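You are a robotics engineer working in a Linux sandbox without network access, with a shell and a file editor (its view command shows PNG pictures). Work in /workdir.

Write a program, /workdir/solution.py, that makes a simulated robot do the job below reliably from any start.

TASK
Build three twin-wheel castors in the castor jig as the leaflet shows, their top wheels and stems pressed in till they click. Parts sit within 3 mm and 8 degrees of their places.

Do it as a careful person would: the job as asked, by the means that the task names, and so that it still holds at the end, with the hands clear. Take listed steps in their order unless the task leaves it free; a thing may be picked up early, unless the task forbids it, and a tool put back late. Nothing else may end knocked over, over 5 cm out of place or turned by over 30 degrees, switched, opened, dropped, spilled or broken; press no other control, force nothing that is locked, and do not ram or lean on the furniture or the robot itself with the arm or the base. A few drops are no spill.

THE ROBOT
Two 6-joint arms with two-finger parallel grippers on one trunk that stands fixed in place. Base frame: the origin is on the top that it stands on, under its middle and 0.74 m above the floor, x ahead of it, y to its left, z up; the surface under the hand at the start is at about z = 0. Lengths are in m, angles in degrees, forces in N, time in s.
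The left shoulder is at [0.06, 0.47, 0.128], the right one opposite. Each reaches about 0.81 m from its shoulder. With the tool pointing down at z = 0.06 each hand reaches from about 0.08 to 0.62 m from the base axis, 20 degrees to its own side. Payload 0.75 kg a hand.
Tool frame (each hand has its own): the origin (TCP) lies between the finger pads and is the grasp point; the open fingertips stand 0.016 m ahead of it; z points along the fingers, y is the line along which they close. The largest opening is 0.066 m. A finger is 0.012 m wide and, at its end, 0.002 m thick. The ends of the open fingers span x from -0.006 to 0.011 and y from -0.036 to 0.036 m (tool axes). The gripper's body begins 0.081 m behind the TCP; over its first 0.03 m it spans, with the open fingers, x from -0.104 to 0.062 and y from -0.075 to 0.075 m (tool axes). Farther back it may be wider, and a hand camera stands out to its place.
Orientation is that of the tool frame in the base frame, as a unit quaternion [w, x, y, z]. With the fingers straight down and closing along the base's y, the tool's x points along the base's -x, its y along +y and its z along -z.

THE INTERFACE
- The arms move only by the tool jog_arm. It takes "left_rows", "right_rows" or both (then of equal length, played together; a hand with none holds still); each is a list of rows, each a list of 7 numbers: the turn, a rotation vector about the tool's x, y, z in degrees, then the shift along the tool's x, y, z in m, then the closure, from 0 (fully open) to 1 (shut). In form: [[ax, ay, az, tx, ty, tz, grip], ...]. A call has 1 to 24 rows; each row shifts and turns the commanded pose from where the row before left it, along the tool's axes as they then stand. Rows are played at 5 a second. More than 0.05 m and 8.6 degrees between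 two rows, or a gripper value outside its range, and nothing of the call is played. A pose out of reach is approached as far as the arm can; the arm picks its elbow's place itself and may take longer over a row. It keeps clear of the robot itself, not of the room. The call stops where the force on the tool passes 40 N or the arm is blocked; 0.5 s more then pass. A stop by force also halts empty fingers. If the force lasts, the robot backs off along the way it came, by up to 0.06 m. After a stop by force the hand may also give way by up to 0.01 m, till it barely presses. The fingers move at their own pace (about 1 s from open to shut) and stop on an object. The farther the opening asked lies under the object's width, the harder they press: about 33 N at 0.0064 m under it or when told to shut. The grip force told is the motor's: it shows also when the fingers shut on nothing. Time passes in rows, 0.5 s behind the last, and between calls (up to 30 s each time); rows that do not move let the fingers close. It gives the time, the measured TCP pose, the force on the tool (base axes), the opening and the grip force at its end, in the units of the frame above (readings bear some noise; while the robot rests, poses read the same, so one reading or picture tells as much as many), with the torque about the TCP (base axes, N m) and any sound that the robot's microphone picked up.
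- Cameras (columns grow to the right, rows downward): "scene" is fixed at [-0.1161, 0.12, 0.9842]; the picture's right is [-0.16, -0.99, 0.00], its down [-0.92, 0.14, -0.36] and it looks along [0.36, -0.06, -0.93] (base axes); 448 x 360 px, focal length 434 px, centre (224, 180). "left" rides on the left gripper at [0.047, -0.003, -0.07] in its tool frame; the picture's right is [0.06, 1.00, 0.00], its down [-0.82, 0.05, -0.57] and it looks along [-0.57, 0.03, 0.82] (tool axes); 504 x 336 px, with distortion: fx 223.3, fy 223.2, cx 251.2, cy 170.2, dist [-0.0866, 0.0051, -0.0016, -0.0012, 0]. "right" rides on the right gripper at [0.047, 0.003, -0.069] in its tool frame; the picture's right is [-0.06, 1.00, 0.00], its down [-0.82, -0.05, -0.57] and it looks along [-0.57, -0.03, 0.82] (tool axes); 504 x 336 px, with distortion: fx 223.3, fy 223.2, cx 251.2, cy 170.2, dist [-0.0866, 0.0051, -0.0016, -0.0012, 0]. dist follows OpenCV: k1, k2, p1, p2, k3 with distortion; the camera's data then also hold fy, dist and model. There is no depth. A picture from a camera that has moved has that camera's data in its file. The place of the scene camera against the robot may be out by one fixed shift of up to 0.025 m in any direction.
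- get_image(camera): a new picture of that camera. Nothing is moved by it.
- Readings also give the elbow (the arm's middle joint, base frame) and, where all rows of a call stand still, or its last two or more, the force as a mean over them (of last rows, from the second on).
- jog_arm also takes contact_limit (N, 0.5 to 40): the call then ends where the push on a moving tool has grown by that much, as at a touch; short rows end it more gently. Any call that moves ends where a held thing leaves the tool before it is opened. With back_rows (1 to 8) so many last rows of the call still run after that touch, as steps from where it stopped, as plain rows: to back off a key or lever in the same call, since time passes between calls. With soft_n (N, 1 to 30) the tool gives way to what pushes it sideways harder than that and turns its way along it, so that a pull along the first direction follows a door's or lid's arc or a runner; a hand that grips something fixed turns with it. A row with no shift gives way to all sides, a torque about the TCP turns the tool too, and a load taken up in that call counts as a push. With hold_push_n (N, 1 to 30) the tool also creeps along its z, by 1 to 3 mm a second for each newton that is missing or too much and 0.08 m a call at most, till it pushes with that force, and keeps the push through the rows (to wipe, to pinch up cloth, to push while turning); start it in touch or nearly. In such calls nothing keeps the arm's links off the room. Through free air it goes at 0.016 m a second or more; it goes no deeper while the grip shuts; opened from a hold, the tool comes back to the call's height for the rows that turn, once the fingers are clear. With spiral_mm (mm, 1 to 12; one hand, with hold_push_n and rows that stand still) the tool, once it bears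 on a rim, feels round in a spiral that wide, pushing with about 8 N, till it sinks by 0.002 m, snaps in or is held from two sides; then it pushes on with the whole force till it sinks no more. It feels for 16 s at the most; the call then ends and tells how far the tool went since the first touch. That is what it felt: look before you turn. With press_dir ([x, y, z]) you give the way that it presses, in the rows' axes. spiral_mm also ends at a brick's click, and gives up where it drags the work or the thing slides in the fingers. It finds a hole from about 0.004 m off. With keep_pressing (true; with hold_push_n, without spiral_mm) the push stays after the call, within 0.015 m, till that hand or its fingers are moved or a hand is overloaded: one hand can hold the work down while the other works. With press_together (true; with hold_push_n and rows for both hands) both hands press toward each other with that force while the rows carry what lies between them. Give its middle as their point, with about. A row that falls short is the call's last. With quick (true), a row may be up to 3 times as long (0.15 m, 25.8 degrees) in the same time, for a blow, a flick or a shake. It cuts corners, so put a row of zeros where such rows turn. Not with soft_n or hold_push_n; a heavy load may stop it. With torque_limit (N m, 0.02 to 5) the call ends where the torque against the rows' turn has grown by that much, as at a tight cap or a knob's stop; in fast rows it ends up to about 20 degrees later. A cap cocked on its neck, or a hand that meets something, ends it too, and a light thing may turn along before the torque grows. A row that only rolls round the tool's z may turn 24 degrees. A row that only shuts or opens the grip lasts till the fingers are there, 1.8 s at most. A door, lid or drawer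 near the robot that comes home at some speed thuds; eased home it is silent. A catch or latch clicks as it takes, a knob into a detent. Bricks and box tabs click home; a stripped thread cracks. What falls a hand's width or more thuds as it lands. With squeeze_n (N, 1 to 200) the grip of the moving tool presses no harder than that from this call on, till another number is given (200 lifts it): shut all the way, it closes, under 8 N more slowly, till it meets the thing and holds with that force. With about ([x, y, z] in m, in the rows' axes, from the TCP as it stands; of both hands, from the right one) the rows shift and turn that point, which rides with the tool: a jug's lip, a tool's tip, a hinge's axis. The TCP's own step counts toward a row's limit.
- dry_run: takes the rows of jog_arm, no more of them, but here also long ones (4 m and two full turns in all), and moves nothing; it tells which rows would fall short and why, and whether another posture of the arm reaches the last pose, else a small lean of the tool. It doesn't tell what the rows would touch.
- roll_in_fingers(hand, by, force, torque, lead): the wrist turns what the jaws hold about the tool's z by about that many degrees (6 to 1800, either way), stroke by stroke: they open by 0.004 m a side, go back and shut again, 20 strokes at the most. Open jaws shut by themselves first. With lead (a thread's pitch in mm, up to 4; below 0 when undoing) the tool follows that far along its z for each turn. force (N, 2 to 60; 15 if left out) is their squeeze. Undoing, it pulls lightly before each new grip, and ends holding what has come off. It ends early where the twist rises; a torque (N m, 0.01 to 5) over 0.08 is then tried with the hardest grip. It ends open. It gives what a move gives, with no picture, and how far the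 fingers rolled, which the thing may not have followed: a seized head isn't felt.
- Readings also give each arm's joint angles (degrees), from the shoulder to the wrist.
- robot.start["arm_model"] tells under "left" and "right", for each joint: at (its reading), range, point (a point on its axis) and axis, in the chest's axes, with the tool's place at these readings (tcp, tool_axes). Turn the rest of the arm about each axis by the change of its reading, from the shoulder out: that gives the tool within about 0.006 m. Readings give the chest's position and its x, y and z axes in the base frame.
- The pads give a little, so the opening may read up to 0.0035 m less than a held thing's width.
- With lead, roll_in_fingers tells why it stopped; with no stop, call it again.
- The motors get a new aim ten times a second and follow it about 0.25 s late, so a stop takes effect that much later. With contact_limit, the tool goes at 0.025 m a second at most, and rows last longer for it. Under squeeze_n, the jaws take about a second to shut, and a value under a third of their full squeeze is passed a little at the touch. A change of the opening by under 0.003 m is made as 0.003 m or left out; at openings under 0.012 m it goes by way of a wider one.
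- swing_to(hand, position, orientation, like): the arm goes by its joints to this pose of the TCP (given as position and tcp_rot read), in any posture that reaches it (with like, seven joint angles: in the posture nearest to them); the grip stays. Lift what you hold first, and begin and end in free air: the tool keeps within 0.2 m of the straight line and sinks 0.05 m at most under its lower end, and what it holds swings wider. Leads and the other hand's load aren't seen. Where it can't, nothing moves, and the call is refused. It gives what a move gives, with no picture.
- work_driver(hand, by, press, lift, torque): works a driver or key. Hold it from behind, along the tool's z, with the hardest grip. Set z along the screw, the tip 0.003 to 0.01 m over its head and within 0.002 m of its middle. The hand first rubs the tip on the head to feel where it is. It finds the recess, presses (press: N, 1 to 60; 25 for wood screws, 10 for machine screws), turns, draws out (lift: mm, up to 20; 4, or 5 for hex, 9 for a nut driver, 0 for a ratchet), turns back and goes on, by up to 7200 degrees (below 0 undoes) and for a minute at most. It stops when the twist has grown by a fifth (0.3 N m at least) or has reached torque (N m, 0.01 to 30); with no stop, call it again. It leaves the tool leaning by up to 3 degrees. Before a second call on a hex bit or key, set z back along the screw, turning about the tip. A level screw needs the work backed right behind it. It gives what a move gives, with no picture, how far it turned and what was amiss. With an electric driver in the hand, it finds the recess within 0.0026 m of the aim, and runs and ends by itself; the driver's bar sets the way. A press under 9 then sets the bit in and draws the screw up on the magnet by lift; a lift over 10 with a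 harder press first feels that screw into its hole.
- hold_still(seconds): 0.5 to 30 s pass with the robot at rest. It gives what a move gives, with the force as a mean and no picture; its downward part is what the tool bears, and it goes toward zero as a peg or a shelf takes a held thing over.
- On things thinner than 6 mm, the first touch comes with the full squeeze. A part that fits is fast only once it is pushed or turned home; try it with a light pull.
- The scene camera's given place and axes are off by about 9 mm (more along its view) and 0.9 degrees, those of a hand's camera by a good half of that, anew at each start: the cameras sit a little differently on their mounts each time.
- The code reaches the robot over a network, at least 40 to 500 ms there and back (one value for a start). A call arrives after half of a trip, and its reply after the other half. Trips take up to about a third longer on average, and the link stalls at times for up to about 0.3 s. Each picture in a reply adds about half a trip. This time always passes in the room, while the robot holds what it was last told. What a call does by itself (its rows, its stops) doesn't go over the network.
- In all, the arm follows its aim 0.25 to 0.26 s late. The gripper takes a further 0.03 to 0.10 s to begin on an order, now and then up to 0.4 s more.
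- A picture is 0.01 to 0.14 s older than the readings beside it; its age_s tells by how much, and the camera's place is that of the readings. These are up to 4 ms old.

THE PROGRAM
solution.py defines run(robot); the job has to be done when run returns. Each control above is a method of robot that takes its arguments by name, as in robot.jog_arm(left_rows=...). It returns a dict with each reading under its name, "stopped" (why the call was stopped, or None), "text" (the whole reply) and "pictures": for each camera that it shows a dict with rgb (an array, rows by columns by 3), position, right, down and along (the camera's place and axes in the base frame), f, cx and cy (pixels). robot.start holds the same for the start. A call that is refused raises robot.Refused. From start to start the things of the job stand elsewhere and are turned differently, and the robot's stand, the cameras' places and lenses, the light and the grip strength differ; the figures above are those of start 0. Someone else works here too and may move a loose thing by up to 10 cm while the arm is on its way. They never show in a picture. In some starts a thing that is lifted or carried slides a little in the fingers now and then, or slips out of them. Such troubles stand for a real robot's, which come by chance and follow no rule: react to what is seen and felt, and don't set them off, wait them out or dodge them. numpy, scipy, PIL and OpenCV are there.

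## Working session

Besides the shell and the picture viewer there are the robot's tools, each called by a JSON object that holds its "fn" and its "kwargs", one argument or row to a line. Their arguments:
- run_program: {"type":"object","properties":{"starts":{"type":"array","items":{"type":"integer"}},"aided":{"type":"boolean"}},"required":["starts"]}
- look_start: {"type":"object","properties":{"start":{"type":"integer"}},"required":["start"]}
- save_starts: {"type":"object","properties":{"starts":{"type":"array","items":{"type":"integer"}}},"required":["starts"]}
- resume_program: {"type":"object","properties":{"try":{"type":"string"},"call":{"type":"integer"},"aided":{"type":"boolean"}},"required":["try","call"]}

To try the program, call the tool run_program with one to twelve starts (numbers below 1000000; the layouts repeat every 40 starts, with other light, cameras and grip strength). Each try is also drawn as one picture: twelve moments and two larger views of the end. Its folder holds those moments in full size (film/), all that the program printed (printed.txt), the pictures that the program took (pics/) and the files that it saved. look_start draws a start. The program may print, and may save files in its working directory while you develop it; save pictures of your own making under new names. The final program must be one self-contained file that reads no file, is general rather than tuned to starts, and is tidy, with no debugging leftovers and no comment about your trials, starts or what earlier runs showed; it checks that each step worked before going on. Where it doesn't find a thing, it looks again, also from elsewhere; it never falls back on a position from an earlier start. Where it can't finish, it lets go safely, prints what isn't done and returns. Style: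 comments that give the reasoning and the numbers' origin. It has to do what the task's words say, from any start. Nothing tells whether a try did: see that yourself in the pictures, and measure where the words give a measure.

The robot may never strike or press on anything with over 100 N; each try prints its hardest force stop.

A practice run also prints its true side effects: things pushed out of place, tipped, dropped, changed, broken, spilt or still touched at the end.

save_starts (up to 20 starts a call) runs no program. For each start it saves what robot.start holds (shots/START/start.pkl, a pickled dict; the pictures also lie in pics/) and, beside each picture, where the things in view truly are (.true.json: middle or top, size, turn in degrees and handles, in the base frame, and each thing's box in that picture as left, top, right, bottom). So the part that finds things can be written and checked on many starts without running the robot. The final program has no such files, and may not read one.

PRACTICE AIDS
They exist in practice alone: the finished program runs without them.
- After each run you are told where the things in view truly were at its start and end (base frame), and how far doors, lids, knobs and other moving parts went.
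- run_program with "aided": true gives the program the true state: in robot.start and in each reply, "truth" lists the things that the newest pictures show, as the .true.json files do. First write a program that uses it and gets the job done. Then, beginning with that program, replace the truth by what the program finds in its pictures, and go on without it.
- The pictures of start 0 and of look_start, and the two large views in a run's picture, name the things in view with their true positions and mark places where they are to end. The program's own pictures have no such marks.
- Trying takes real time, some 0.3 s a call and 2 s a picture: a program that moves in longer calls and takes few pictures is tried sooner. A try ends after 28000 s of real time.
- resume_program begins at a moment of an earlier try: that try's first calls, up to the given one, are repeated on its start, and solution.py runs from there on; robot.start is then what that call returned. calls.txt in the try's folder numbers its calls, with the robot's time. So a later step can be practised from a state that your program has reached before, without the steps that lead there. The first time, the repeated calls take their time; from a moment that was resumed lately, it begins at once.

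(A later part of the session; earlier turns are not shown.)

```bash
cd /workdir && sed -n 251,400p src/g_world.py; cat src/h_arm.py
```

```text
        """Above zero where a pin shows over a wheel's middle: a streak whose colour differs from that on both its sides.

        A pin's differs by 0.5 or more (as a logarithm), a bare wheel's by about 0.1.
        """
        aside = unit(np.cross(Z, inverse(placed)[:3, 3]))
        points = np.linspace(18, 41, 12)[:, None, None] * Z + np.array([-6.5, -2, 0, 2, 6.5])[:, None] * aside
        pixels = self.view.pixels(apply(placed, points * MM))
        if not self.view.contains(pixels, 0).all() or self.behind_fingers[tuple(np.rint(pixels).astype(int).T[::-1])].any():
            return 0
        colours = np.log(self.view.colours(pixels) + 10)
        contrast = np.linalg.norm(colours[:, 1:4, None] - colours[:, None, ::4], axis=-1).min(2).max(1).mean()
        return np.clip(contrast - .3, -.2, .2) / placed[2, 3] ** 2

    def table_map(self):
        """Jig and leaflet count as table once they are known."""
        seen = apply(inverse(self.camera()), TABLE_GRID)
        pixels = np.float32(self.view.pixels(seen))
        paleness = np.float32(self.view.materials == PALE) - (self.view.materials == WOOD)
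        for thing in filter(None, (self.world.jig, self.world.leaflet)):
            paleness[self.view.silhouette(thing.kind.shape, self.placed(thing), 2)] = -1
        paleness = cv2.remap(paleness * ~self.behind_fingers, pixels[..., 0], pixels[..., 1], cv2.INTER_NEAREST)
        return paleness * ((seen[..., 2] > .02) & (np.linalg.norm(seen, axis=2) < 2.2 * self.camera()[2, 3]))

    def measure_fingers(self):
        """The fingers' edges tell how the camera sits on its mount."""
        self.arm.finger_looks += 1
        for side, shape in FINGERS.items():
            guess, jacobian = self.belief.linearised(lambda: self.arm.finger(side), [self.arm.mount])
            fit = Fit(self.view, shape, guess, jacobian @ self.belief.covariance @ jacobian.T, [])
            if fit.support > .6:
                self.belief.update(jacobian, fit.information, fit.pull)

    def find_jig(self):
        """The jig's Fit or None, found without trusting the arm's readings, which may be off by several degrees."""
        score, frame = best_match(self.table_map(), [(-47, 37, -135, 135)],
                                  [(-75, -55, -140, 140), (45, 65, -140, 140), (-50, 40, -170, -148), (-50, 40, 148, 170)])
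        rough = Fit(self.view, JIG.shape, inverse(self.camera()) @ frame, covariance_of(spread(15, 5)), self.fingers)
        fit = Fit(self.view, JIG.shape, rough.placed, covariance_of(spread(3, 2)), self.fingers)
        return fit if score > 1.1 and fit.support > .85 and fit.length > 200 else None

    def patches(self, kind, itself=None):
        """The patches that may be parts of a kind, by their colour, size and place, and that no other thing accounts for."""
        hidden, eye = self.behind_fingers.copy(), self.camera()[:3, 3]
        for thing in self.world.things:
            if thing is not itself and thing.kind is not CRADLE and (thing.kind is not JIG or kind is STEM):  # both are steel
                hidden |= self.view.silhouette(thing.kind.shape, self.placed(thing), 2)
        _, labels, stats, _ = cv2.connectedComponentsWithStats(np.uint8((self.view.materials == kind.colour) & ~hidden))
        patches = [Patch(self, kind, labels == label, hidden, itself)
                   for label in 1 + np.flatnonzero(stats[1:, cv2.CC_STAT_AREA] > 25)]
        return [patch for patch in patches if .45 < patch.size / kind.radius < 2.5 and np.linalg.norm(patch.place - eye) < 1.9 * eye[2]
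                and self.world.amid_table(patch.place) and self.world.furniture.distances(patch.place[None]) > -3 * MM]

    def discover(self):
        """Tries the parts' shapes, as they are laid out, on each patch that has the table all round it."""
        for kind in (SNAP_WHEEL, BUSH, YOKE, STEM):
            for patch in self.patches(kind):
                if patch.borders_on(WOOD) > .45 and patch.borders_on(kind.colour) < .3:
                    self.try_patch(kind, patch)

    def try_patch(self, kind, patch):
        height, guesses, trials = apply(kind.laid_out, kind.middle)[2], [], []
        place = patch.under(patch.mask, height)
        for angle in np.arange(0, 360, 15) * DEG if kind in (YOKE, STEM) else [0]:
            frame = kind.placed(place, turn(Z * angle) @ kind.laid_out[:3, :3])
            guesses.append(shifted(frame, place - patch.under(patch.silhouette(frame), height)))
        for frame in sorted(guesses, key=patch.overlap)[-3:]:
            fit = patch.fit(frame, on_table(frame, 3, 8) + covariance_of(spread(.5, .3)))
            overlap = patch.overlap(self.camera() @ fit.placed)
            if fit.support > .7 and fit.length > 20 and overlap > .5:
                trials.append((fit.support + overlap, frame, fit.placed))
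        if trials:
            _, frame, placed = max(trials, key=lambda trial: trial[0])
            thing = self.world.add(kind, frame, on_table(frame, 6, 15))
            self.accept(thing, *self.fit(thing, start=placed))


class Patch:
    """Pixels of a kind's colour in one Look. `hidden` marks where the rest of the part could not show."""

    def __init__(self, look, kind, mask, hidden, itself):
        self.look, self.view, self.camera = look, look.view, look.camera()
        self.kind, self.hidden, self.itself = kind, hidden, itself
        hull = cv2.convexHull(cv2.findNonZero(np.uint8(mask)))
        self.mask = mask if kind is YOKE else (cv2.fillConvexPoly(np.uint8(mask), hull, 1) > 0) & ~hidden
        self.place = self.under(self.mask, 10 * MM)
        self.size = self.mask.sum() ** .5 * apply(inverse(self.camera), self.place)[2] / self.view.focal[0]

    def ray(self, mask):
        return unit(self.camera[:3, :3] @ self.view.rays(centroid(mask)))

    def under(self, mask, height):
        ray = self.ray(mask)
        return self.camera[:3, 3] + ray * (height - self.camera[2, 3]) / min(ray[2], -.05)

    def borders_on(self, material):
        border = self.view.materials[widened(self.mask, 4) & ~widened(self.mask, 1)]
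        return (border == material).sum() / (len(border) + 1)

    def silhouette(self, frame):
        return self.view.silhouette(self.kind.shape, inverse(self.camera) @ frame)

    def overlap(self, frame):
        shown = self.silhouette(frame)
        return (shown & self.mask).sum() / ((shown | self.mask).sum() - .8 * (shown & self.hidden).sum())

    def fit(self, frame, covariance):
        guess = inverse(self.camera) @ frame
        return Fit(self.view, self.kind.shape, guess, covariance, self.look.blockers(self.kind, guess, self.itself))


def free_pose(thing, looks):
    """A part's pose from several sides, whichever way up it lies and on whatever; None if no pose explains them."""
    kind, patches = thing.kind, []
    for look in looks:
        near = [patch for patch in look.patches(kind, thing)
                if np.linalg.norm(np.cross(patch.ray(patch.mask), thing.middle() - patch.camera[:3, 3])) < .035]
        patches += sorted(near, key=lambda patch: patch.size)[-1:]
    if not patches:
        return None
    # The point nearest to all lines of sight, held a little by the believed place in case they are parallel.
    pulls = [(np.eye(3) - np.outer(*[patch.ray(patch.mask)] * 2), patch.camera[:3, 3]) for patch in patches]
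    pulls.append((np.eye(3) / 30, thing.middle()))
    middle = np.linalg.solve(sum(weight for weight, _ in pulls), sum(weight @ point for weight, point in pulls))

    def overlap(frame):
        return np.mean([patch.overlap(frame) for patch in patches])

    def refined(frame, covariance):
        fits = [patch.fit(frame, covariance) for patch in patches]
        information, pull = np.linalg.inv(covariance), 0
        for fit in fits:  # each camera's own place is uncertain by about 0.6 mm
            damping = np.linalg.inv(np.eye(6) + fit.information @ covariance_of(spread(.6, 0)))
            information, pull = information + damping @ fit.information, pull + damping @ fit.pull
        frame = changed(frame, np.linalg.solve(information, pull))
        return np.mean([fit.merit() + fit.detail / 100 for fit in fits]) + overlap(frame) / 2, frame

    frames = sorted((kind.placed(place, rotation) for place in (middle, thing.middle()) for rotation in kind.attitudes()), key=overlap)
    for count, deviations in ((80, spread(4, 12)), (20, spread(1.5, 5)), (6, spread(.8, 2))):
        merits, frames = zip(*sorted((refined(frame, covariance_of(deviations)) for frame in [*frames[-count:], thing.pose()]),
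                                     key=lambda trial: trial[0]))
    frame = frames[-1] @ kind.end_for_end if kind is BUSH and frames[-1][2, 2] < 0 else frames[-1]
    return frame if merits[-1] > .85 else None


# ---------------------------------------------------------------------------------------------
# Moving an arm
# ---------------------------------------------------------------------------------------------

ROW_GRAIN = spread(.1, .01)                       # the robot rounds each row to this
STIFFNESS = np.array([80, 265, 220, 50, 55, 25])  # N m per radian, from the joints' lag under a known push
WAIST_TORQUE = 10                                 # N m; at a lag of over 8 degrees the robot calls the arm blocked


class Setback(Exception):
    """A step has not worked; it may be tried again."""


def hand_pose(tips, yaw=0, lean=0):
    """The tool's pose with its fingertips at a point, its camera looking along `yaw`, and leaning that way."""
    rotation = turn(Z * yaw) @ turn(-Y * lean) @ DOWN
    return pose(np.asarray(tips) - rotation @ TIPS, rotation)


class Arm(ArmModel):
    """Moves an arm whose joints hang behind their commands by their load and their friction."""

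    def __init__(self, robot, side, world):
        super().__init__(side, world.belief)
        self.robot, self.world = robot, world
        self.read(robot.start)
        self.command, self.closure = self.reading, 0
        self.trim = np.zeros(6)  # what the joints need beyond their usual lead, in about this posture
        self.held, self.heard = None, ""

    def look(self):
        look = Look(self.world, self, self.robot.get_image(camera=self.side)["pictures"][self.side])
        if self.world.jig:
            look.take_in()
        return look

    def lead(self, joints, directions):
        """How far each command has to lie from where its joint is to stop; with no direction, to rest unstrained."""
        load = weight_levers(joints)[1]
        droop = np.array([0, .15 + .92 * load, .55, 0, 0, 0]) * DEG
        friction = np.array([.3, .22 + .44 * load, .48, .12, .15, .3]) * DEG
        return directions * friction - droop + self.trim

    def aim(self, joints, directions=np.zeros(6)):
        return shifted(chain(joints + self.lead(joints, directions))[2], self.shoulder)

    def play(self, commands, **options):
        """Sends commanded poses as rows."""
        rows = []
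        for command in commands:
            step = change_between(self.command, command)
            count = int(max(np.linalg.norm(step[:3]) / .045, np.linalg.norm(step[3:]) / (8.4 * DEG))) + 1
            for left in range(count, 0, -1):
                step = np.round(change_between(self.command, command) / left / ROW_GRAIN) * ROW_GRAIN
                rows.append([*map(float, step[3:] / DEG), *map(float, step[:3]), self.closure])
                self.command = changed(self.command, step)
        for first in range(0, len(rows), 24):
            self.reply = self.robot.jog_arm(**{self.side + "_rows": rows[first:first + 24]}, **options)
            self.read(self.reply)
            self.heard += str(self.reply.get("heard") or "")
            if self.reply["stopped"]:
                self.command = self.reading  # the robot does the same at a stop
                break
        if self.held and self.opening < self.held.grasp.width - 5 * MM:
            thing, self.held = self.held, None
            self.world.lose(thing)
            raise Setback(f"the {thing.kind.name} has slipped from the fingers")

    def swing(self, tool):
        """Goes by the joints, in free air. It also sets the commanded pose, which rows only change."""
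        self.command = self.aim(self.joints_for(tool))
        *vector, w = Rotation.from_matrix(self.command[:3, :3]).as_quat().tolist()
        self.read(self.robot.swing_to(hand=self.side, position=self.command[:3, 3].tolist(), orientation=[w, *vector]))

    def line(self, start, end, step):
        """Poses on a straight line. The hand turns the way that keeps the wrist's roll within its range."""
        def parts(tool):
            lean = turn_onto(-Z, tool[:3, 2])
            waist = heading(tool[:3, 3] - LINKS[2] * tool[:3, 2] - self.shoulder)
            return np.r_[tool[:3, 3], turn_vector(lean), waist + wrapped(heading(-lean.T @ tool[:3, 0]) - waist)]

        first, last = parts(start), parts(end)
        count = int(max(np.linalg.norm((last - first)[:3]) / step, np.linalg.norm((last - first)[3:]) / (7 * DEG))) + 1
        return [pose(between[:3], turn(between[3:6]) @ turn(Z * between[6]) @ DOWN)
                for between in np.linspace(first, last, count + 1)[1:]]

    def drive(self, path):
        """Leads each joint along a path by its friction, and then lets it rest, so that it doesn't creep on."""
        commands, directions, before = [], np.zeros(6), self.joints
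        self.trim *= np.exp(-2 * np.linalg.norm(path[-1] - before))
        for joints in path:
            directions = np.clip(directions + (joints - before) / (.02 * DEG), -1, 1)
            commands.append(self.aim(joints, directions))
            before = joints
        self.play(commands + commands[-1:] * 2 + [self.aim(before)])
        stopped = self.reply["stopped"]
        if stopped:
            self.play([self.aim(self.joints)] * 5)  # time for the fingers to shut, if they are empty
            raise Setback(f"the {self.side} arm was {stopped}")

    def move(self, *tools, step=.035):
        corners = [self.tool(), *tools]
        path = [self.joints_for(tool) for pair in zip(corners, corners[1:]) for tool in self.line(*pair, step)]
        self.drive([joints for joints in path if np.isfinite(joints).all()] or [self.joints])

    def set_opening(self, opening):
        self.closure = float(np.clip(1 - opening / FULL_OPENING, 0, 1))
        self.play([self.command] * 3)

    def relax(self):
        self.play([self.aim(self.joints)] * 2)

    def error(self, target, point, joints=None):
        tool = self.tool(joints)
        return np.r_[apply(target, point) - apply(tool, point), turn_vector(target[:3, :3] @ tool[:3, :3].T)]

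    def steer(self, target, tolerance, point, push=np.zeros(3)):
        """One small move to a pose, judged at a point of the tool, there pushing with a force (N).

        Each start of a joint scatters by nearly a millimetre, so as few as possible are moved, and
        friction holds the others. Returns by how much each has fallen short.
        """
        miss = self.error(target, point)
        jacobian = np.stack([(miss - self.error(target, point, self.joints + nudge)) / 1e-5 for nudge in np.eye(6) * 1e-5], 1)
        if (abs(miss) > spread(25, 20)).any():
            raise Setback(f"the {self.side} hand is far from where it should be")
        weights = np.repeat([3, 1], 3) / tolerance
        choices = [[3, 4, *more] for count in range(5) for more in itertools.combinations((1, 0, 5, 2), count)]
        for moving in choices[-1:] if push.any() else choices:
            step = np.zeros(6)
            step[moving] = np.linalg.lstsq(jacobian[:, moving] * weights[:, None], miss * weights, rcond=None)[0]
            if (abs(miss - jacobian @ step) < .7 * tolerance).all():
                break
        wanted, strain = self.joints + step, push @ jacobian[:3] / STIFFNESS
        directions = np.clip((step + strain) / (np.array([.05, .05, .1, .2, .3, .2]) * DEG), -1, 1)
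        aims = solve_chain(shifted(self.command, -self.shoulder))
        aims = np.where(np.isfinite(aims), aims, self.joints)
        aims[moving] = (wanted + strain + self.lead(wanted, directions))[moving]
        self.play([shifted(chain(aims)[2], self.shoulder)] * 2)
        return (wanted - self.joints) * (step != 0)

    def settle(self, target, tolerance, point=TIPS):
        """Steers in free air till the pose is met, and learns from what is missed each time."""
        for _ in range(6):
            if (abs(self.error(target, point)) < tolerance).all():
                break
            before, short = self.joints, self.steer(target, tolerance, point)
            stuck = abs(self.joints - before) < .04 * DEG
            self.trim += np.where(stuck, .7, .3) * np.clip(short, -.5 * DEG, .5 * DEG)
```

```bash
cd /workdir && cat src/i_planner.py
```

```text
# ---------------------------------------------------------------------------------------------
# Choosing the hand, the grasp and the way
# ---------------------------------------------------------------------------------------------

CARRY_HEIGHT = .08  # of a part's foot or of empty fingertips; a finished castor stands 59 mm high
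SURVEY_HEIGHT = .29  # above the leaflet's top edge
LEANS = np.array([0, 10, 18, 25, 32, -12, -22]) * DEG
ALL_ROUND = np.arange(0, 360, 15) * DEG
RELAY_COST, NO_WAY = 4, 1000


class Grasp:
    """The tool's pose in a part's frame. It holds as well after any of `spins` about the part's z."""

    def __init__(self, tool, width, spins, cost):
        self.tool, self.width, self.spins, self.cost = tool, width * MM, spins, cost
        self.opening = min(FULL_OPENING, self.width + 12 * MM)

    def on(self, part, spin):
        return part @ pose(rotation=turn(Z * spin)) @ self.tool


def upright_grasps(tips, width, yaws=(0,), spins=ALL_ROUND):
    return [Grasp(hand_pose((tips + 5 * abs(lean) * Z) * MM, yaw * DEG, lean), width, spins, abs(lean) * 2 + 10 * lean ** 2)
            for yaw in yaws for lean in LEANS]


def stem_grasp(along, past, width, cost, yaw=0):
    tool = inverse(pose(rotation=IN_RACK[:3, :3])) @ hand_pose(np.array([along, 0, -past]) * MM, yaw)
    return Grasp(tool, width, np.arange(-28, 29, 4) * DEG, cost)


GRASPS = {
    AXLE_WHEEL: upright_grasps((0, 0, 20), 8),  # by the pin, so that the fingers stay clear of the nest's ring
    BUSH: upright_grasps((0, 0, 4), 14),
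    # Between the round guard and one of the two flats that lie opposite it.
    YOKE: upright_grasps((-2, -.2, 3.5), 55, (0, 180), [0]) + upright_grasps((-7.5, -1.5, 3.5), 40.4, (-79, 101), [0]),
    SNAP_WHEEL: upright_grasps((0, 0, 3.5), 50),
    # Best by the collar, for the rack leaves no room behind it, and so far past the axis that it may slide a little.
    STEM: [stem_grasp(along, past, width, cost + yaw / 2, yaw) for yaw in (0, np.pi)
           for along, past, width, cost in ((-2.3, 8.9, 16, 0), (-1, 5, 16, 3), (-10, 3.5, 10.5, 6))],
}
BY_SHANK = stem_grasp(-10, 4, 10.5, 0)
# A bush that has toppled is taken with the hand leaning one way, and set down with it leaning the other.
# Where there is no room for that, it is first moved with the hand upright, by its sides or by its ends.
RIGHTING = [Grasp(end @ tool @ pose(Z * 2.5 * MM), width, ALL_ROUND, cost) for end in (pose(), BUSH.end_for_end) for tool, width, cost in (
    (hand_pose(BUSH.middle, 0, -50 * DEG), 14, 5), (hand_pose(BUSH.middle, 0, 60 * DEG), 14, 5),
    (hand_pose(BUSH.middle, 0, 90 * DEG), 14, 16), (pose(BUSH.middle, turn(X * 90 * DEG)) @ hand_pose(0 * X), 17, 18))]


def grasp_of(held):
    """The grasp as it truly is."""
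    return Grasp(inverse(held.local.value), held.grasp.width / MM, held.grasp.spins, 0)


def hand_points(opening):
    """Points on the hand's skin in the tool's axes, and the room (m) that each wants around it."""
    half, points = opening / MM / 2, []
    for behind in (0, 4, 9, 15, 22, 30, 40, 52, 65):
        for x, y, side in itertools.product(np.linspace(-1.8 - .353 * behind, 8.2 + .21 * behind, 3 + behind // 15),
                                            (.1 * behind, 2.5 + .42 * behind), (-1, 1)):
            points.append((x, side * (half + y), 16 - behind))
    points += itertools.product((0, 22), (-half - 38, -half - 20, half + 20, half + 38), (-27, -50))  # the fingers' slides
    points += itertools.product((30, 47, 64), (-20, 0, 20), (-65,))                                   # the camera
    points += itertools.product(np.linspace(-104, 62, 8), np.linspace(-75, 75, 7), (-81, -125))       # the body
    points += [(*spoke[:2] * 55, z) for spoke in Shape.spokes(10) for z in (-160, -200, -240)]        # the wrist
    points = np.array(points) * MM
    return points, .06 * (TIPS[2] - points[:, 2])


class Planner:
    def __init__(self, world, arms):
        self.world, self.arms = world, arms

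    def clearance(self, tools, opening, ignore=(), held=None):
        """The least room (m) that the hand and what it holds have in any of these poses."""
        points, wanted = hand_points(opening)
        if held:
            load = apply(held.local.value, held.kind.corners)
            points, wanted = np.vstack([points, load]), np.r_[wanted, np.zeros(len(load))]
        points, wanted = np.vstack([apply(tool, points) for tool in tools]), np.tile(wanted, len(tools))
        room = [(points[:, 2] - wanted).min() * 4, (self.world.furniture.distances(points) - wanted).min()]
        for thing in self.world.things:
            near = np.linalg.norm(points - thing.middle(), axis=1) < thing.kind.radius + .04
            if thing is not held and thing not in ignore and near.any():
                distances = thing.kind.shape.distances(apply(inverse(thing.pose()), points[near]))
                room.append((distances - wanted[near]).min() - (8 * MM if thing.kind is LEAFLET else 0))
        return min(room)

    def best_spin(self, arm, grasp, part, ignore=()):
        """The cost and the spin of the best way to have a grasp on a part at this pose, coming from above."""
        options = []
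        for spin in grasp.spins:
            tool = grasp.on(part, spin)
            raised = shifted(tool, Z * max(.02, CARRY_HEIGHT - part[2, 3]))
            if arm.reaches(raised) and arm.reaches(tool):
                joints = arm.joints_for(tool)
                stretch = max(0, 55 * DEG - joints[2])  # a stretched arm has the most friction
                options.append((6 * stretch ** 2 + .25 * joints[5] ** 2 + 3 * (1 + tool[2, 2]), spin, tool, raised))
        best = np.inf, None
        for cost, spin, tool, raised in sorted(options, key=lambda option: option[0]):
            if cost > best[0]:
                break
            room = self.clearance([tool, shifted(tool, Z * .015), raised], grasp.opening, ignore)
            cost += 4 * max(0, 1 - room / (9 * MM)) ** 2
            if room > MM and cost < best[0]:
                best = cost, spin
        return best

    def route(self, arm, target):
        """The corners of the lowest way to a pose, up, across and down, that has room and is within reach."""
        start, routes = arm.tool(), []
        hub = np.array([.2, .2 * arm.sign, 0])  # between the leaflet, the mast and the arm's own foot
        for height, by_hub in itertools.product((0, .1, .125, .17, .24, .33), (False, True)):
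            corners = [shifted(tool, Z * max(0, height - tool[2, 3])) for tool in (start, target)]
            if by_hub:
                corners.insert(1, pose(hub + Z * corners[0][2, 3], turn(-Z * arm.sign) @ DOWN))
            across = [tool for pair in zip(corners, corners[1:]) for tool in arm.line(*pair, .015)]
            if all(np.isfinite(arm.joints_for(tool)).all() for tool in corners + across):
                opening = max(arm.opening, FULL_OPENING * (1 - arm.closure))
                routes.append((self.clearance(across, opening, held=arm.held), corners + [target]))
                if routes[-1][0] > 12 * MM:
                    break
        return max(routes, key=lambda route: route[0])[1] if routes else [target]

    def ways(self, kind, frame, ignore):
        """The cost of each hand and grasp for a part at a pose."""
        grasps = RIGHTING if kind is BUSH and frame[2, 2] < .7 else GRASPS[kind]
        return {(arm, grasp): grasp.cost / 2 + self.best_spin(arm, grasp, frame, ignore)[0] for arm in self.arms for grasp in grasps}

    def choose(self, kind, castors):
        """The part to fetch next, its castor, the hand and the grasp.

        The parts are shared out among the castors so that as few as possible need setting down on the way.
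        """
        things = self.world.loose(kind)
        placing = {castor: self.ways(kind, castor.goal(kind), castor.nearby(kind)) for castor in castors}
        plans = {}
        for thing in things:
            taking = self.ways(kind, thing.pose(), [thing])
            for castor, costs in placing.items():
                relay = RELAY_COST + min(costs.values())
                totals = {way: taking[way] + min(costs.get(way, relay), relay) for way in taking}
                way = min(totals, key=totals.get)
                plans[thing, castor] = min(totals[way], NO_WAY), thing, castor, *way
        count = min(len(things), len(castors))
        shares = [[plans[pair] for pair in zip(some_things, some_castors)] for some_things in itertools.permutations(things, count)
                  for some_castors in itertools.combinations(castors, count)]
        cost, *plan = min(min(shares, key=lambda share: sum(plan[0] for plan in share)), key=lambda plan: plan[0])
        if cost >= NO_WAY:
            for thing in things:
                self.world.lose(thing)  # so that they are looked for anew
            raise Setback(f"no {kind.name} can be taken where it lies")
        return plan

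    def spin_to_fit(self, arm, castor):
        """How a hand is to turn what it holds for a castor; None if it had better set it down to be taken anew."""
        kind, ignore = arm.held.kind, castor.nearby(arm.held.kind) + [arm.held]
        cost, spin = self.best_spin(arm, grasp_of(arm.held), castor.goal(kind), ignore)
        return spin if cost < RELAY_COST or cost < RELAY_COST + 1 + min(self.ways(kind, castor.goal(kind), ignore).values()) else None

    def views(self, place, row, heights, yaws):
        """Hands and poses in which a place shows at a row of the picture (in focal lengths from its middle)."""
        arms = sorted(self.arms, key=lambda arm: np.linalg.norm(place - arm.shoulder))
        for height, arm, lean, yaw in itertools.product(heights, arms, (0, 18, -18), yaws):
            tool = hand_pose(Z * height, yaw * DEG, lean * DEG)
            camera = tool @ arm.mount.value
            ray = camera[:3, :3] @ [0, row, 1]
            tool = shifted(tool, (place - camera[:3, 3] + ray * (camera[2, 3] - place[2]) / ray[2]) * [1, 1, 0])
            if arm.reaches(tool) and self.clearance([tool, shifted(tool, Z * .03)], FULL_OPENING) > .012:
                yield arm, tool

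    def views_round(self, place):
        """Strips across a place, as the fingers leave them in view, that show all within 0.1 m of it."""
        views = [next(self.views(place, -.53, [SURVEY_HEIGHT], (yaw, yaw + 180)), None) for yaw in (0, 90, 45, 135)]
        return list(filter(None, views))

    def close_views(self, place):
        """Between the open fingers, from four sides."""
        heights = np.r_[max(.05, place[2] + .035) + np.array([0, .03, .08]), SURVEY_HEIGHT]
        views = [next(self.views(place, -.12, heights, yaw + np.array([0, 30, -30])), None) for yaw in (0, 90, 180, 270)]
        return list(filter(None, views))

    def free_spots(self, kind):
        """Places on the table with room for a part and for the fingers around it."""
        spots = TABLE_GRID[::5, ::5][widened(self.world.paleness < 0, -3)[::5, ::5]]
        shapes = [(thing.kind.shape, thing.pose()) for thing in self.world.things if not isinstance(thing.carrier, Arm)]
        for shape, frame in shapes + [(self.world.furniture, pose())]:
            spots = spots[shape.distances(apply(inverse(frame), spots)) > kind.radius + 10 * MM]
        return spots * [1, 1, 0]

    def resting_place(self, arm, castor):
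        """Where a hand is to set its part down so that it can then be taken to its castor: its rest, and its pose at release.

        The hand can lean by 30 degrees one way and 42 the other. A bush stands up by itself from a tilt of 40.
        """
        kind, grasp = arm.held.kind, grasp_of(arm.held)
        up = (kind.rests[0] @ grasp.tool)[2]
        lean = np.clip(np.arcsin(-up[0]), -30 * DEG, 42 * DEG)
        rotation = turn_onto(grasp.tool[:3, :3] @ hand_pose(0 * X, 0, lean)[2, :3], grasp.tool[:3, :3] @ up[:3])
        tilt = pose(kind.middle, rotation) @ pose(-kind.middle)
        grasp.tool = tilt @ grasp.tool
        onward = self.ways(kind, castor.ideal(kind), castor.nearby(kind))
        taker = min(onward, key=onward.get)[0]
        spots = self.free_spots(kind)
        reach = np.max([abs(np.linalg.norm((spots - hand.shoulder)[:, :2], axis=1) - .35) for hand in (arm, taker)], axis=0)
        best = np.inf, None, None
        for spot in spots[np.argsort(reach + .3 * np.linalg.norm(spots - [.25, 0, 0], axis=1))][:150]:
            for yaw in np.array([0, 35, -35]) * DEG if kind in (YOKE, STEM) else [0]:
                rest = pose(rotation=turn(Z * yaw)) @ kind.rests[0]
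                rest = shifted(rest, spot - apply(rest, kind.middle) * [1, 1, 0])
                cost, spin = self.best_spin(arm, grasp, shifted(rest, Z * 3 * MM), [arm.held])
                if cost < best[0]:
                    cost += min(way[1].cost / 2 + onward[way] + self.best_spin(*way, rest, [arm.held])[0]
                                for way in sorted(onward, key=onward.get)[:5]) - min(onward.values())
                    best = min(best, (cost, rest, spin), key=lambda option: option[0])
            if best[0] < 1.2:
                break
        _, rest, spin = best
        if rest is None:
            return None
        release = rest @ pose(rotation=turn(Z * spin)) @ tilt
        lowest = min(apply(release, kind.corners)[:, 2].min(), apply(grasp.on(rest, spin), TIPS)[2] - MM)
        return rest, shifted(release, -Z * lowest)
```

```bash
cd /workdir && sed -n 1,250p src/j_job.py
```

```text
# ---------------------------------------------------------------------------------------------
# The job
# ---------------------------------------------------------------------------------------------

# Fingertip x and y, and the camera's yaw and lean, for the left hand; the right one mirrors them. The fingers
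# leave a strip of 0.18 m in view, and these strips cover what the arms reach. The yaws tell the wrist's errors.
SURVEY = [(.21, .10, 0, 0), (.25, .12, -90, 0), (.30, .15, -180, 0), (.25, .40, 0, 0), (.36, .28, 0, 0),
          (.13, .22, -180, 10), (.38, .03, 0, 5), (.42, .33, 0, 18)]
HOVER_HEIGHT = .055  # above any loose part


class Seat:
    """A part's place on the part that carries it, the way it comes from, and how far out (mm) it first
    meets that part, is surely past its rim, and needs pressing."""

    def __init__(self, carrier, place, way, entry, sure, free_till=0, patience=3):
        self.carrier, self.place, self.way, self.patience = carrier, place, way, patience
        self.entry, self.sure, self.free_till = entry * MM, sure * MM, free_till * MM


SEATS = {  # in the leaflet's order
    AXLE_WHEEL: Seat(JIG, pose(Z * PLATE_TOP), Z, 6.5, 2.6),
    BUSH: Seat(AXLE_WHEEL, pose(Z * 14.8 * MM), Z, 27, 11),
    YOKE: Seat(AXLE_WHEEL, pose(Z * 14.8 * MM), Z, 16.5, 6.5),
    SNAP_WHEEL: Seat(AXLE_WHEEL, pose(Z * 31.6 * MM), Z, 10.5, 4.2, 1.2),
    STEM: Seat(YOKE, pose(np.array([-40.5, 18, 8]) * MM, IN_RACK[:3, :3]), -X, 18, 9.5, 5.5, patience=1),
}
MOST_STEPS = 24  # in a row, with no further part fitted


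class Castor:
    """A nest and what has been built in it. `parts` also has a stem that lies in its socket unpressed."""

    def __init__(self, name, jig, offset):
        self.name, self.offset, self.parts, self.done = name, offset, {JIG: jig}, set()
        self.unchecked = False

    def witness(self):
        """The uppermost part, whose pose tells for all. A clicked wheel or stem goes where the yoke goes."""
        kinds = (YOKE, JIG) if SNAP_WHEEL in self.parts else (YOKE, BUSH, AXLE_WHEEL, JIG)
        return next(self.parts[kind] for kind in kinds if kind in self.parts)

    def in_place(self, thing):
        """The task allows 3 mm and 8 degrees, and the measurement may err by another millimetre."""
        return thing.kind.agree(thing.pose(), self.ideal(thing.kind), 4 * MM, 8 * DEG)

    def take_out(self, kind):
        del self.parts[kind]
        self.done.discard(kind)

    def local(self, kind):
        return shifted(SEATS[kind].place, Y * self.offset * (kind is AXLE_WHEEL))

    def goal(self, kind):
        return self.parts[SEATS[kind].carrier].pose() @ self.local(kind)

    def ideal(self, kind):
        """The part's pose if all that carries it stood in the middle of its play."""
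        return self.parts[JIG].pose() if kind is JIG else self.ideal(SEATS[kind].carrier) @ self.local(kind)

    def way(self, kind):
        return self.parts[SEATS[kind].carrier].pose()[:3, :3] @ SEATS[kind].way

    def nearby(self, kind):
        """What the fingers have to come close to in fitting a part."""
        return [thing for thing in self.parts.values() if thing.kind is not JIG or kind is STEM]


def sagging_stem(gap):
    """How an unpressed stem lies on its yoke: tail down, as far as the socket's 1.5 mm of play lets it."""
    inside = SEATS[STEM].entry - gap
    pivot = pose(Z * (STEM.height - inside / 2))
    return shifted(SEATS[STEM].place, -X * gap) @ pivot @ pose(rotation=turn(-Y * 1.5 * MM / inside)) @ inverse(pivot)


def tolerance(kind, aside, along, way=Z):
    """How closely a hand is steered (mm). The turn of a round part about its axis hardly matters."""
    way = abs(way).round()
    return spread(aside + (along - aside) * way, 1 + 3 * way * (kind.symmetric and (kind is not STEM or way[0] != 0)))


class Insertion:
    """The last stretch of a held part's way. `goal` gives the part's pose at its end as it is now believed to be."""

    def __init__(self, arm, goal, way, spin):
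        self.arm, self.thing, self.goal, self.way, self.spin = arm, arm.held, goal, way, spin
        self.aside = np.zeros(3)

    def tool(self, gap):
        return shifted(grasp_of(self.thing).on(self.goal(), self.spin), self.way * gap + self.aside)

    def nose(self):
        """The point of the part that enters first, in the tool's axes."""
        return apply(self.thing.local.value, Z * self.thing.kind.height * (self.thing.kind is STEM))

    def offset(self):
        return -self.arm.error(self.tool(0), self.nose())[:3]

    def gap(self):
        return self.offset() @ self.way

    def line_up(self, gap):
        self.arm.settle(self.tool(gap), tolerance(self.thing.kind, .8, 1.5, self.way), self.nose())

    def step_to(self, gap, push):
        self.arm.steer(self.tool(gap), tolerance(self.thing.kind, .5, 1, self.way), self.nose(), push)

    def slide(self, end, patience=3, caught=np.inf):
        """Moves the part in by steps till its gap is `end` or it sticks under a light push.

        Before the gap `caught` it must not stray by more than the chamfers take up, or it would shove the castor.
        """
        stalls = 0
        for _ in range(16):
            before = self.gap()
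            self.step_to(before - np.clip(before - end + 1.5 * MM, 2 * MM, 5.5 * MM), -self.way * 1.5 * stalls)
            stalls = stalls + 1 if before - self.gap() < MM else 0
            astray = self.gap() > caught and np.linalg.norm(np.cross(self.offset(), self.way)) > 2.1 * MM
            if self.gap() < end + (1.8 if stalls else .5) * MM or stalls > patience or astray:
                break

    def enter(self, seat):
        """A part that bears on a rim doesn't slide sideways in so soft an arm. So it is drawn back for each
        new aim: three times straight at the place, then all round it."""
        across = unit(np.cross(self.way, Y))
        for spoke in [0 * X] * 3 + list(Shape.spokes(5)):
            self.aside = 1.3 * MM * (spoke[0] * across + spoke[1] * Y)
            self.line_up(seat.entry + 3 * MM)
            self.slide(seat.free_till, seat.patience, max(seat.entry - 6 * MM, seat.entry / 2))
            if self.gap() < seat.sure:
                self.aside = np.zeros(3)
                return True
            self.arm.relax()
            self.arm.move(self.tool(seat.entry + 4 * MM), step=5 * MM)
            if self.thing not in self.arm.look().measured:
                break
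        return False

    def press(self, pushes):
        """Pushes harder by steps till the click is heard."""
        for push in pushes:
            self.step_to(self.gap() - MM, push)
            if "snap" in self.arm.heard or "click" in self.arm.heard:
                return True
            if self.arm.reply["stopped"]:
                break
        return False


class Job:
    def __init__(self, robot):
        self.world = World()
        self.arms = [Arm(robot, side, self.world) for side in ("left", "right")]
        self.planner = Planner(self.world, self.arms)
        self.castors = []
        self.tried = []  # the places that the present search has examined
        self.bound_for = self.taken_from = None  # of the part in hand

    def begin(self):
        for arm in self.arms:
            arm.swing(pose([*(.75 * arm.reading[:2, 3] + .25 * arm.shoulder[:2]), SURVEY_HEIGHT + .02], DOWN))
            arm.move(self.parking(arm))
        self.world.calibrate([sighting for arm in self.arms for sighting in self.sight_jig(arm)])
        for arm in self.arms[::-1]:
            for tool in self.survey(arm)[3:]:
                if self.world.leaflet is None or any(len(self.world.loose(kind)) < 3 for kind in SEATS):
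                    self.look_from(arm, tool)
        for stem in self.world.loose(STEM):
            self.world.add_cradle(stem)
        for thing in self.world.things:
            thing.doubtful = False  # nothing has fallen yet
        self.castors = [Castor(name, self.world.jig, offset) for name, offset in zip(("left", "middle", "right"), NESTS)]

    def build(self):
        """Takes one step after another till nothing is missing and each castor has been seen in its place."""
        fewest, steps = np.inf, 0
        while self.missing() or any(castor.unchecked for castor in self.castors):
            steps = 1 if len(self.missing()) < fewest else steps + 1
            fewest = min(fewest, len(self.missing()))
            if steps > MOST_STEPS:
                raise Setback("the work does not get on")
            try:
                self.step()
            except Setback as setback:
                print(f"Setback: {setback}.")

    def review(self):
        """Work on one castor may have disturbed another."""
        for castor in self.castors:
            castor.unchecked = True
        self.build()

    def missing(self):
        return [(kind, castor) for kind in SEATS for castor in self.castors if kind not in castor.done]

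    def step(self):
        holder = next((arm for arm in self.arms if arm.held), None)
        unchecked = [castor for castor in self.castors if castor.unchecked]
        kind = next((kind for kind, _ in self.missing()), None)
        castors = [castor for other, castor in self.missing() if other is kind]
        unpressed = [castor for castor in castors if kind in castor.parts]
        if holder:
            ready = holder.held.kind is kind and not holder.held.askew
            spin = self.planner.spin_to_fit(holder, self.bound_for) if ready else None
            if spin is None:
                self.set_down(holder)
            else:
                self.fit(holder, self.bound_for, spin)
        elif unchecked:
            self.check(unchecked[0])
        elif unpressed:
            self.press_stem(unpressed[0])
        else:
            self.search(kind, len(castors))
            thing, self.bound_for, arm, grasp = self.planner.choose(kind, castors)
            self.pick(arm, thing, grasp)

    def finish(self):
        for arm in sorted(self.arms, key=lambda arm: not arm.held):
            try:
                if arm.held:
                    self.set_down(arm)
                self.park(arm)
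            except Setback as setback:
                print(f"Setback: {setback}.")
        if not self.castors:
            print("Not done: all three castors.")
        for kind, castor in self.missing():
            print(f"Not done: the {kind.name} of the {castor.name} castor.")

    # -- getting about and looking

    @staticmethod
    def parking(arm):
        return hand_pose([.26, .5 * arm.sign, SURVEY_HEIGHT])

    @staticmethod
    def survey(arm):
        return [hand_pose([x, y * arm.sign, SURVEY_HEIGHT], yaw * arm.sign * DEG, lean * DEG) for x, y, yaw, lean in SURVEY]

    def park(self, arm):
        if np.linalg.norm((arm.tool() - self.parking(arm))[:3, 3]) > .05:
            arm.move(*self.planner.route(arm, self.parking(arm)))

    def travel(self, arm, target):
        self.park(self.arms[arm is self.arms[0]])
        arm.move(*self.planner.route(arm, target))
```

```bash
cd /workdir && sed -n 251,480p src/j_job.py; cat mk.sh f1.py drop.py s.sh rs.sh ed.py
```

```text
    def look_from(self, arm, tool):
        arm.closure = 0
        self.travel(arm, tool)
        return arm.look()

    def sight_jig(self, arm):
        sightings = []
        for tool in self.survey(arm):
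            if len(sightings) < 3:
                look = self.look_from(arm, tool)
                fit = look.find_jig()
                sightings += [(look, fit)] if fit else []
        if not sightings:
            raise Setback(f"the {arm.side} hand's camera does not find the jig")
        return sightings

    def search(self, kind, count):
        """Looks till so many loose parts are known: where parts have gone missing, then all over the table."""
        def enough():
            for thing in self.world.loose(kind):
                if thing.doubtful and thing in self.world.things:
                    self.examine(thing)
            return sum(not thing.doubtful for thing in self.world.loose(kind)) >= count

        if enough():
            return
        views = [view for place in self.world.lost_at[:-3:-1] for view in self.planner.views_round(place)]
        for view in views + [(arm, tool) for arm in self.arms for tool in self.survey(arm)]:
            strays = sorted(self.look_from(*view).patches(kind), key=lambda patch: patch.borders_on(WOOD))
            while not enough() and strays:
                place = strays.pop().place
                if all(np.linalg.norm(place - other) > .03 for other in self.tried):
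                    self.tried.append(place)
                    self.world.add(kind, kind.placed(place, kind.rests[0][:3, :3]), covariance_of(spread(5, 20)))
            if enough():
                break
        self.world.lost_at, self.tried = [], []
        if not self.world.loose(kind):
            raise Setback(f"no {kind.name} is to be found")

    def examine(self, thing):
        """Looks closely from all sides to tell how a part lies. A fitted one that shows in its place is left at that."""
        self.world.examined, looks = thing if thing.loose else None, []
        try:
            for view in self.planner.close_views(thing.middle()):
                looks.append(self.look_from(*view))
                if thing in looks[-1].measured:
                    return
        except Setback as setback:  # the hand is not to go there again
            print(f"Setback: {setback}.")
        self.world.examined = None
        frame = free_pose(thing, looks)
        if frame is None:
            self.world.lose(thing)
            return
        rest = thing.kind.rest_near(frame)
        thing.doubtful, thing.askew, thing.evidence = False, rest is None, thing.evidence or int(thing.kind is not SNAP_WHEEL)
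        if rest is None:
            self.world.seat(thing, None, frame, covariance_of(spread(1, 3)))
        else:
            self.world.seat(thing, None, rest, on_table(rest, 1.5, 3))

    def check(self, castor):
        """A part that has left its place becomes a loose part again. A yoke then carries what has clicked onto it."""
        thing, castor.unchecked = castor.witness(), False
        if thing.kind is JIG:
            return
        self.examine(thing)
        if thing not in self.world.things or not castor.in_place(thing):
            self.world.hand_to(thing, None, 0)
            thing.askew &= SNAP_WHEEL not in castor.parts
            castor.take_out(thing.kind)
            raise Setback(f"the {thing.kind.name} of the {castor.name} castor is not in its place")
        if thing.loose:
            self.seat(thing, castor, castor.local(thing.kind))

    # -- handling parts

    def pick(self, arm, thing, grasp):
        kind = thing.kind
        spin = self.planner.best_spin(arm, grasp, thing.pose(), [thing])[1]

        def tool(raised=0):
            return shifted(grasp.on(thing.pose(), spin), Z * raised)

        def look(must_measure):
            thing.doubtful = thing not in arm.look().measured and must_measure
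            if thing.doubtful or thing not in self.world.loose(kind):
                raise Setback(f"the {kind.name} is not where it was")

        over = apply(thing.pose(), kind.corners)[:, 2].max() + 3 * MM - apply(tool(), TIPS)[2]
        hover = max(HOVER_HEIGHT - apply(tool(), TIPS)[2], over + 8 * MM)
        arm.closure = 1 - grasp.opening / FULL_OPENING
        self.travel(arm, tool(hover))
        look(must_measure=True)
        if (self.planner.clearance([tool(), tool(.015)], grasp.opening, [thing]) < 0
                or not arm.reaches(tool(), 5 * DEG) or (abs(arm.error(tool(hover), TIPS)) > spread(20, 20)).any()):
            raise Setback(f"the {kind.name} has to be taken another way")
        arm.move(tool(over), step=.01)
        arm.settle(tool(over), tolerance(kind, 1.5, 4))
        arm.move(tool(4 * MM), step=6 * MM)
        arm.settle(tool(), tolerance(kind, 2, 3))
        look(must_measure=False)
        arm.settle(tool(), tolerance(kind, .6 if kind is STEM else 1, 1))
        self.taken_from = thing.pose()
        if not self.shut_on(arm, thing, grasp, spin):
            thing.doubtful = True
            raise Setback(f"the fingers have not closed well on the {kind.name}")
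        arm.look()  # against this picture a later slide in the fingers shows
        arm.move(shifted(arm.tool(), Z * .025), step=8 * MM)

    def shut_on(self, arm, thing, grasp, spin):
        arm.set_opening(0)
        if not -4.5 * MM < arm.opening - grasp.width < 1.5 * MM:  # the pads give by up to 3.5 mm
            arm.set_opening(grasp.opening)
            arm.move(shifted(arm.tool(), Z * .04), step=.01)
            return False
        self.world.hand_to(thing, arm, covariance_of(spread(.7, 1.5)))
        self.world.square_in_fingers(thing, inverse(grasp.on(pose(), spin)))
        if thing.kind is BUSH and thing.local.value[2, 2] > 0:  # the end nearer to the hand is to be its top
            self.world.reverse(thing)
        arm.held, arm.heard, thing.grasp = thing, "", grasp
        return True

    def fit(self, arm, castor, spin):
        thing, kind, seat = arm.held, arm.held.kind, SEATS[arm.held.kind]
        insertion = Insertion(arm, lambda: castor.goal(kind), castor.way(kind), spin)
        clear = SEATS[BUSH if kind is YOKE else kind].entry + 10 * MM
        self.travel(arm, insertion.tool(clear))
        if (thing not in arm.look().measured or not arm.reaches(insertion.tool(0), 5 * DEG)
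                or (abs(arm.error(insertion.tool(clear), TIPS)) > spread(12, 12)).any()):
            thing.askew = True
            raise Setback(f"the {kind.name} has shifted in the fingers")
        if kind is YOKE:  # it passes the pin with 3 mm to spare before it meets the bush
            arm.settle(insertion.tool(clear - 8 * MM), tolerance(kind, 1.5, 3), insertion.nose())
        went_in = insertion.enter(seat)
        if went_in and kind is SNAP_WHEEL:  # push fits take 24 N at the most
            went_in = insertion.press(np.outer(range(4, 33, 4), -Z))
        if not went_in:
            thing.askew = True
            arm.relax()
            arm.move(insertion.tool(clear), step=5 * MM)
            raise Setback(f"the {kind.name} has not gone in")
        if kind is STEM:
            self.leave(arm, castor, sagging_stem(insertion.gap()))
        else:
            castor.done.add(kind)
            self.leave(arm, castor, castor.local(kind))

    def press_stem(self, castor):
        """Fingers on the collar meet the yoke before the stem is home, so it is pressed by its shank.

        The nearer arm does it: the other's waist would give way farther than the robot allows.
        """
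        stem = castor.parts[STEM]
        arm = min(self.arms, key=lambda arm: abs(stem.middle() - arm.shoulder)[1] + .1 * abs(stem.middle() - arm.tool()[:3, 3])[1])

        def tool(raised=0):
            return shifted(BY_SHANK.on(stem.pose(), 0), Z * raised)

        arm.closure = 1 - BY_SHANK.opening / FULL_OPENING
        self.travel(arm, tool(.025))
        arm.look()
        arm.settle(tool(.013), tolerance(STEM, 1.5, 3))
        arm.settle(tool(), tolerance(STEM, .8, 1.2, X))
        arm.look()
        castor.take_out(STEM)
        castor.unchecked = True
        if not self.shut_on(arm, stem, BY_SHANK, 0):
            self.world.lose(stem)
            raise Setback("the stem is not in its socket")
        # It is steered by the jig, not by the yoke, since its collar has to pass between the jig's posts.
        insertion = Insertion(arm, lambda: castor.ideal(STEM), -self.world.jig.pose()[:3, 0], 0)
        insertion.line_up(max(insertion.gap(), 3 * MM))
        # First straight, till the nose bears. A harder push would tip the castor over the nest's ring,
        # which lies 17 mm lower and 65 mm ahead, unless it aims at that ring.
        hardest = min(28, WAIST_TORQUE / abs(stem.middle() - arm.shoulder)[1])
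        if not insertion.press([*np.outer((1, 2, 4), X - .3 * Y), *np.outer(np.linspace(7, hardest, 11), X - .3 * Y - .27 * Z)]):
            self.leave(arm, castor, sagging_stem(2 * MM))
            raise Setback("the stem has not clicked")
        castor.done.add(STEM)
        insertion.step_to(insertion.gap(), 5 * (X - .3 * Y))  # eased off at once, the arm would spring back and tilt the castor
        self.leave(arm, castor, castor.local(STEM))

    def seat(self, thing, castor, local):
        castor.parts[thing.kind] = thing
        self.world.seat(thing, castor.parts[SEATS[thing.kind].carrier], local, on_table(local, .4, 1.5 * (thing.kind is YOKE)))
        self.world.belief.loosen(castor.parts[AXLE_WHEEL].local, on_table(pose(), .4, 0))

    def leave(self, arm, castor, local):
        self.seat(arm.held, castor, local)
        castor.unchecked = True
        self.let_go(arm)
        castor.unchecked = castor.witness() not in arm.look().measured or not castor.in_place(castor.witness())

    def set_down(self, arm):
        thing = arm.held
        rest, release = self.planner.resting_place(arm, self.bound_for) or [self.taken_from] * 2
        insertion = Insertion(arm, lambda: release, Z, 0)
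        self.travel(arm, insertion.tool(HOVER_HEIGHT))
        arm.look()
        arm.move(insertion.tool(6 * MM), step=.01)
        insertion.slide(0)
        self.world.seat(thing, None, rest, on_table(rest, 2, 3))
        thing.doubtful = thing.askew or thing.kind is STEM  # it may topple or roll
        self.bound_for.unchecked = thing.askew
        self.let_go(arm)

    @staticmethod
    def let_go(arm):
        arm.held = None
        arm.relax()
        arm.set_opening(min(FULL_OPENING, arm.opening + 13 * MM))
        arm.move(shifted(arm.tool(), Z * .04), step=.01)


def run(robot):
    job = Job(robot)
    try:
        job.begin()
        job.build()
        job.review()
    except (Setback, robot.Refused) as trouble:
        print(f"Giving up: {trouble}.")
    finally:
        job.finish()
#!/bin/bash
cat src/*.py devtail.py $1 > solution.py; python -m py_compile solution.py
def main(robot):
    t0=time.time()
    job=Job(robot);job.begin()
    go(job,t0)
def go(job,t0):
    _a=Job.step;robot=job.arms[0].robot;robot.job=job
    def step(self):
        n=len(robot.log)-1+getattr(self,'base',0);m=self.missing()
        checkpoint(self,str(n));_a(self)
        if len(self.missing())<len(m): print('DONE',m[0][0].name,'real %.0f cpu %.0f sim %.0f'%(time.time()-t0,time.process_time(),max(a.reply['time_s'] for a in self.arms)))
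    Job.step=step
    try: job.build();job.review()
    except Setback as s: print('GIVING UP',s)
    checkpoint(job,'end');job.finish()
    print('\n'*3000)

_f=Rec.__getattr__
def _ga(s,name):
    f=_f(s,name)
    if name!='jog_arm': return f
    def g(**k):
        d=s.__dict__;job=d.get('job');key=[x for x in k if x.endswith('rows')][0];rows=k[key]
        rng=d.setdefault('rng',np.random.default_rng(int(s.start['left_position'][0]*1e5)));n=d.setdefault('drops',{})
        arm=job and job.arms[key[0]=='r']
        if job and arm.held and len(rows)>=10 and arm.held not in n and not arm.held.askew:
            kind=arm.held.kind;n[arm.held]=1
            if n.get(kind,0)<DROPS[kind][1] and rng.random()<DROPS[kind][0]:
                n[kind]=n.get(kind,0)+1;i=rng.integers(1,len(rows)-5);c=max(0,1-(arm.held.grasp.width+.008)/.066)
                print('DROP@%d'%len(s.log));f(**{key:[r if j<i else r[:6]+[c] for j,r in enumerate(rows)]})
                return f(**{key:[[0]*6+[1]]*5})
        return f(**k)
    return g
Rec.__getattr__=_ga
DROPS={AXLE_WHEEL:(.2,1),BUSH:(.7,2),YOKE:(.3,1),SNAP_WHEEL:(.3,1),STEM:(.7,2)}
#!/bin/bash
./sm.sh "$@" | sed -E 's/[a-z]{3}:[lr][0-9]+>[lmr]@[0-9]+ ✓/✓/g; s/ (axle wheel|bush|yoke|top wheel|stem) is not where it was\./ N/g; s/ (axle wheel|bush|yoke|top wheel|stem) has slipped from the fingers\./ SLIP/g; s/ (axle wheel|bush|yoke|top wheel|stem) has to be taken another way\./ WAY/g; s/fingers have not closed well on the [a-z ]*\./GRIP/g; s/✓ /✓/g; s/(left|right) arm was stopped in row [0-9]+ [^0-9]*([0-9]+) N .the readings are from [a-z]*/STOP\2/g; s/Setback: no [a-z ]* can be taken where it lies./NOWAY/g' | cut -c1-${W:-900}
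#!/bin/bash
# rs.sh RUNDIR CALL [extra.py]: build a solution that resumes from a checkpoint
(sed -n '/^def go/,$p' f1.py; sed "s/RUN/$1/; s/CALL/$2/g" ${3:-r1.py}) > _r.py; ./mk.sh _r.py
def sub(p,a,b):
    p='/workdir/src/'+[f for f in __import__('os').listdir('/workdir/src') if f.startswith(p+'_')][0] if len(p)==1 else p
    s=open(p).read();assert a in s,(p,a);open(p,'w').write(s.replace(a,b,1))
```

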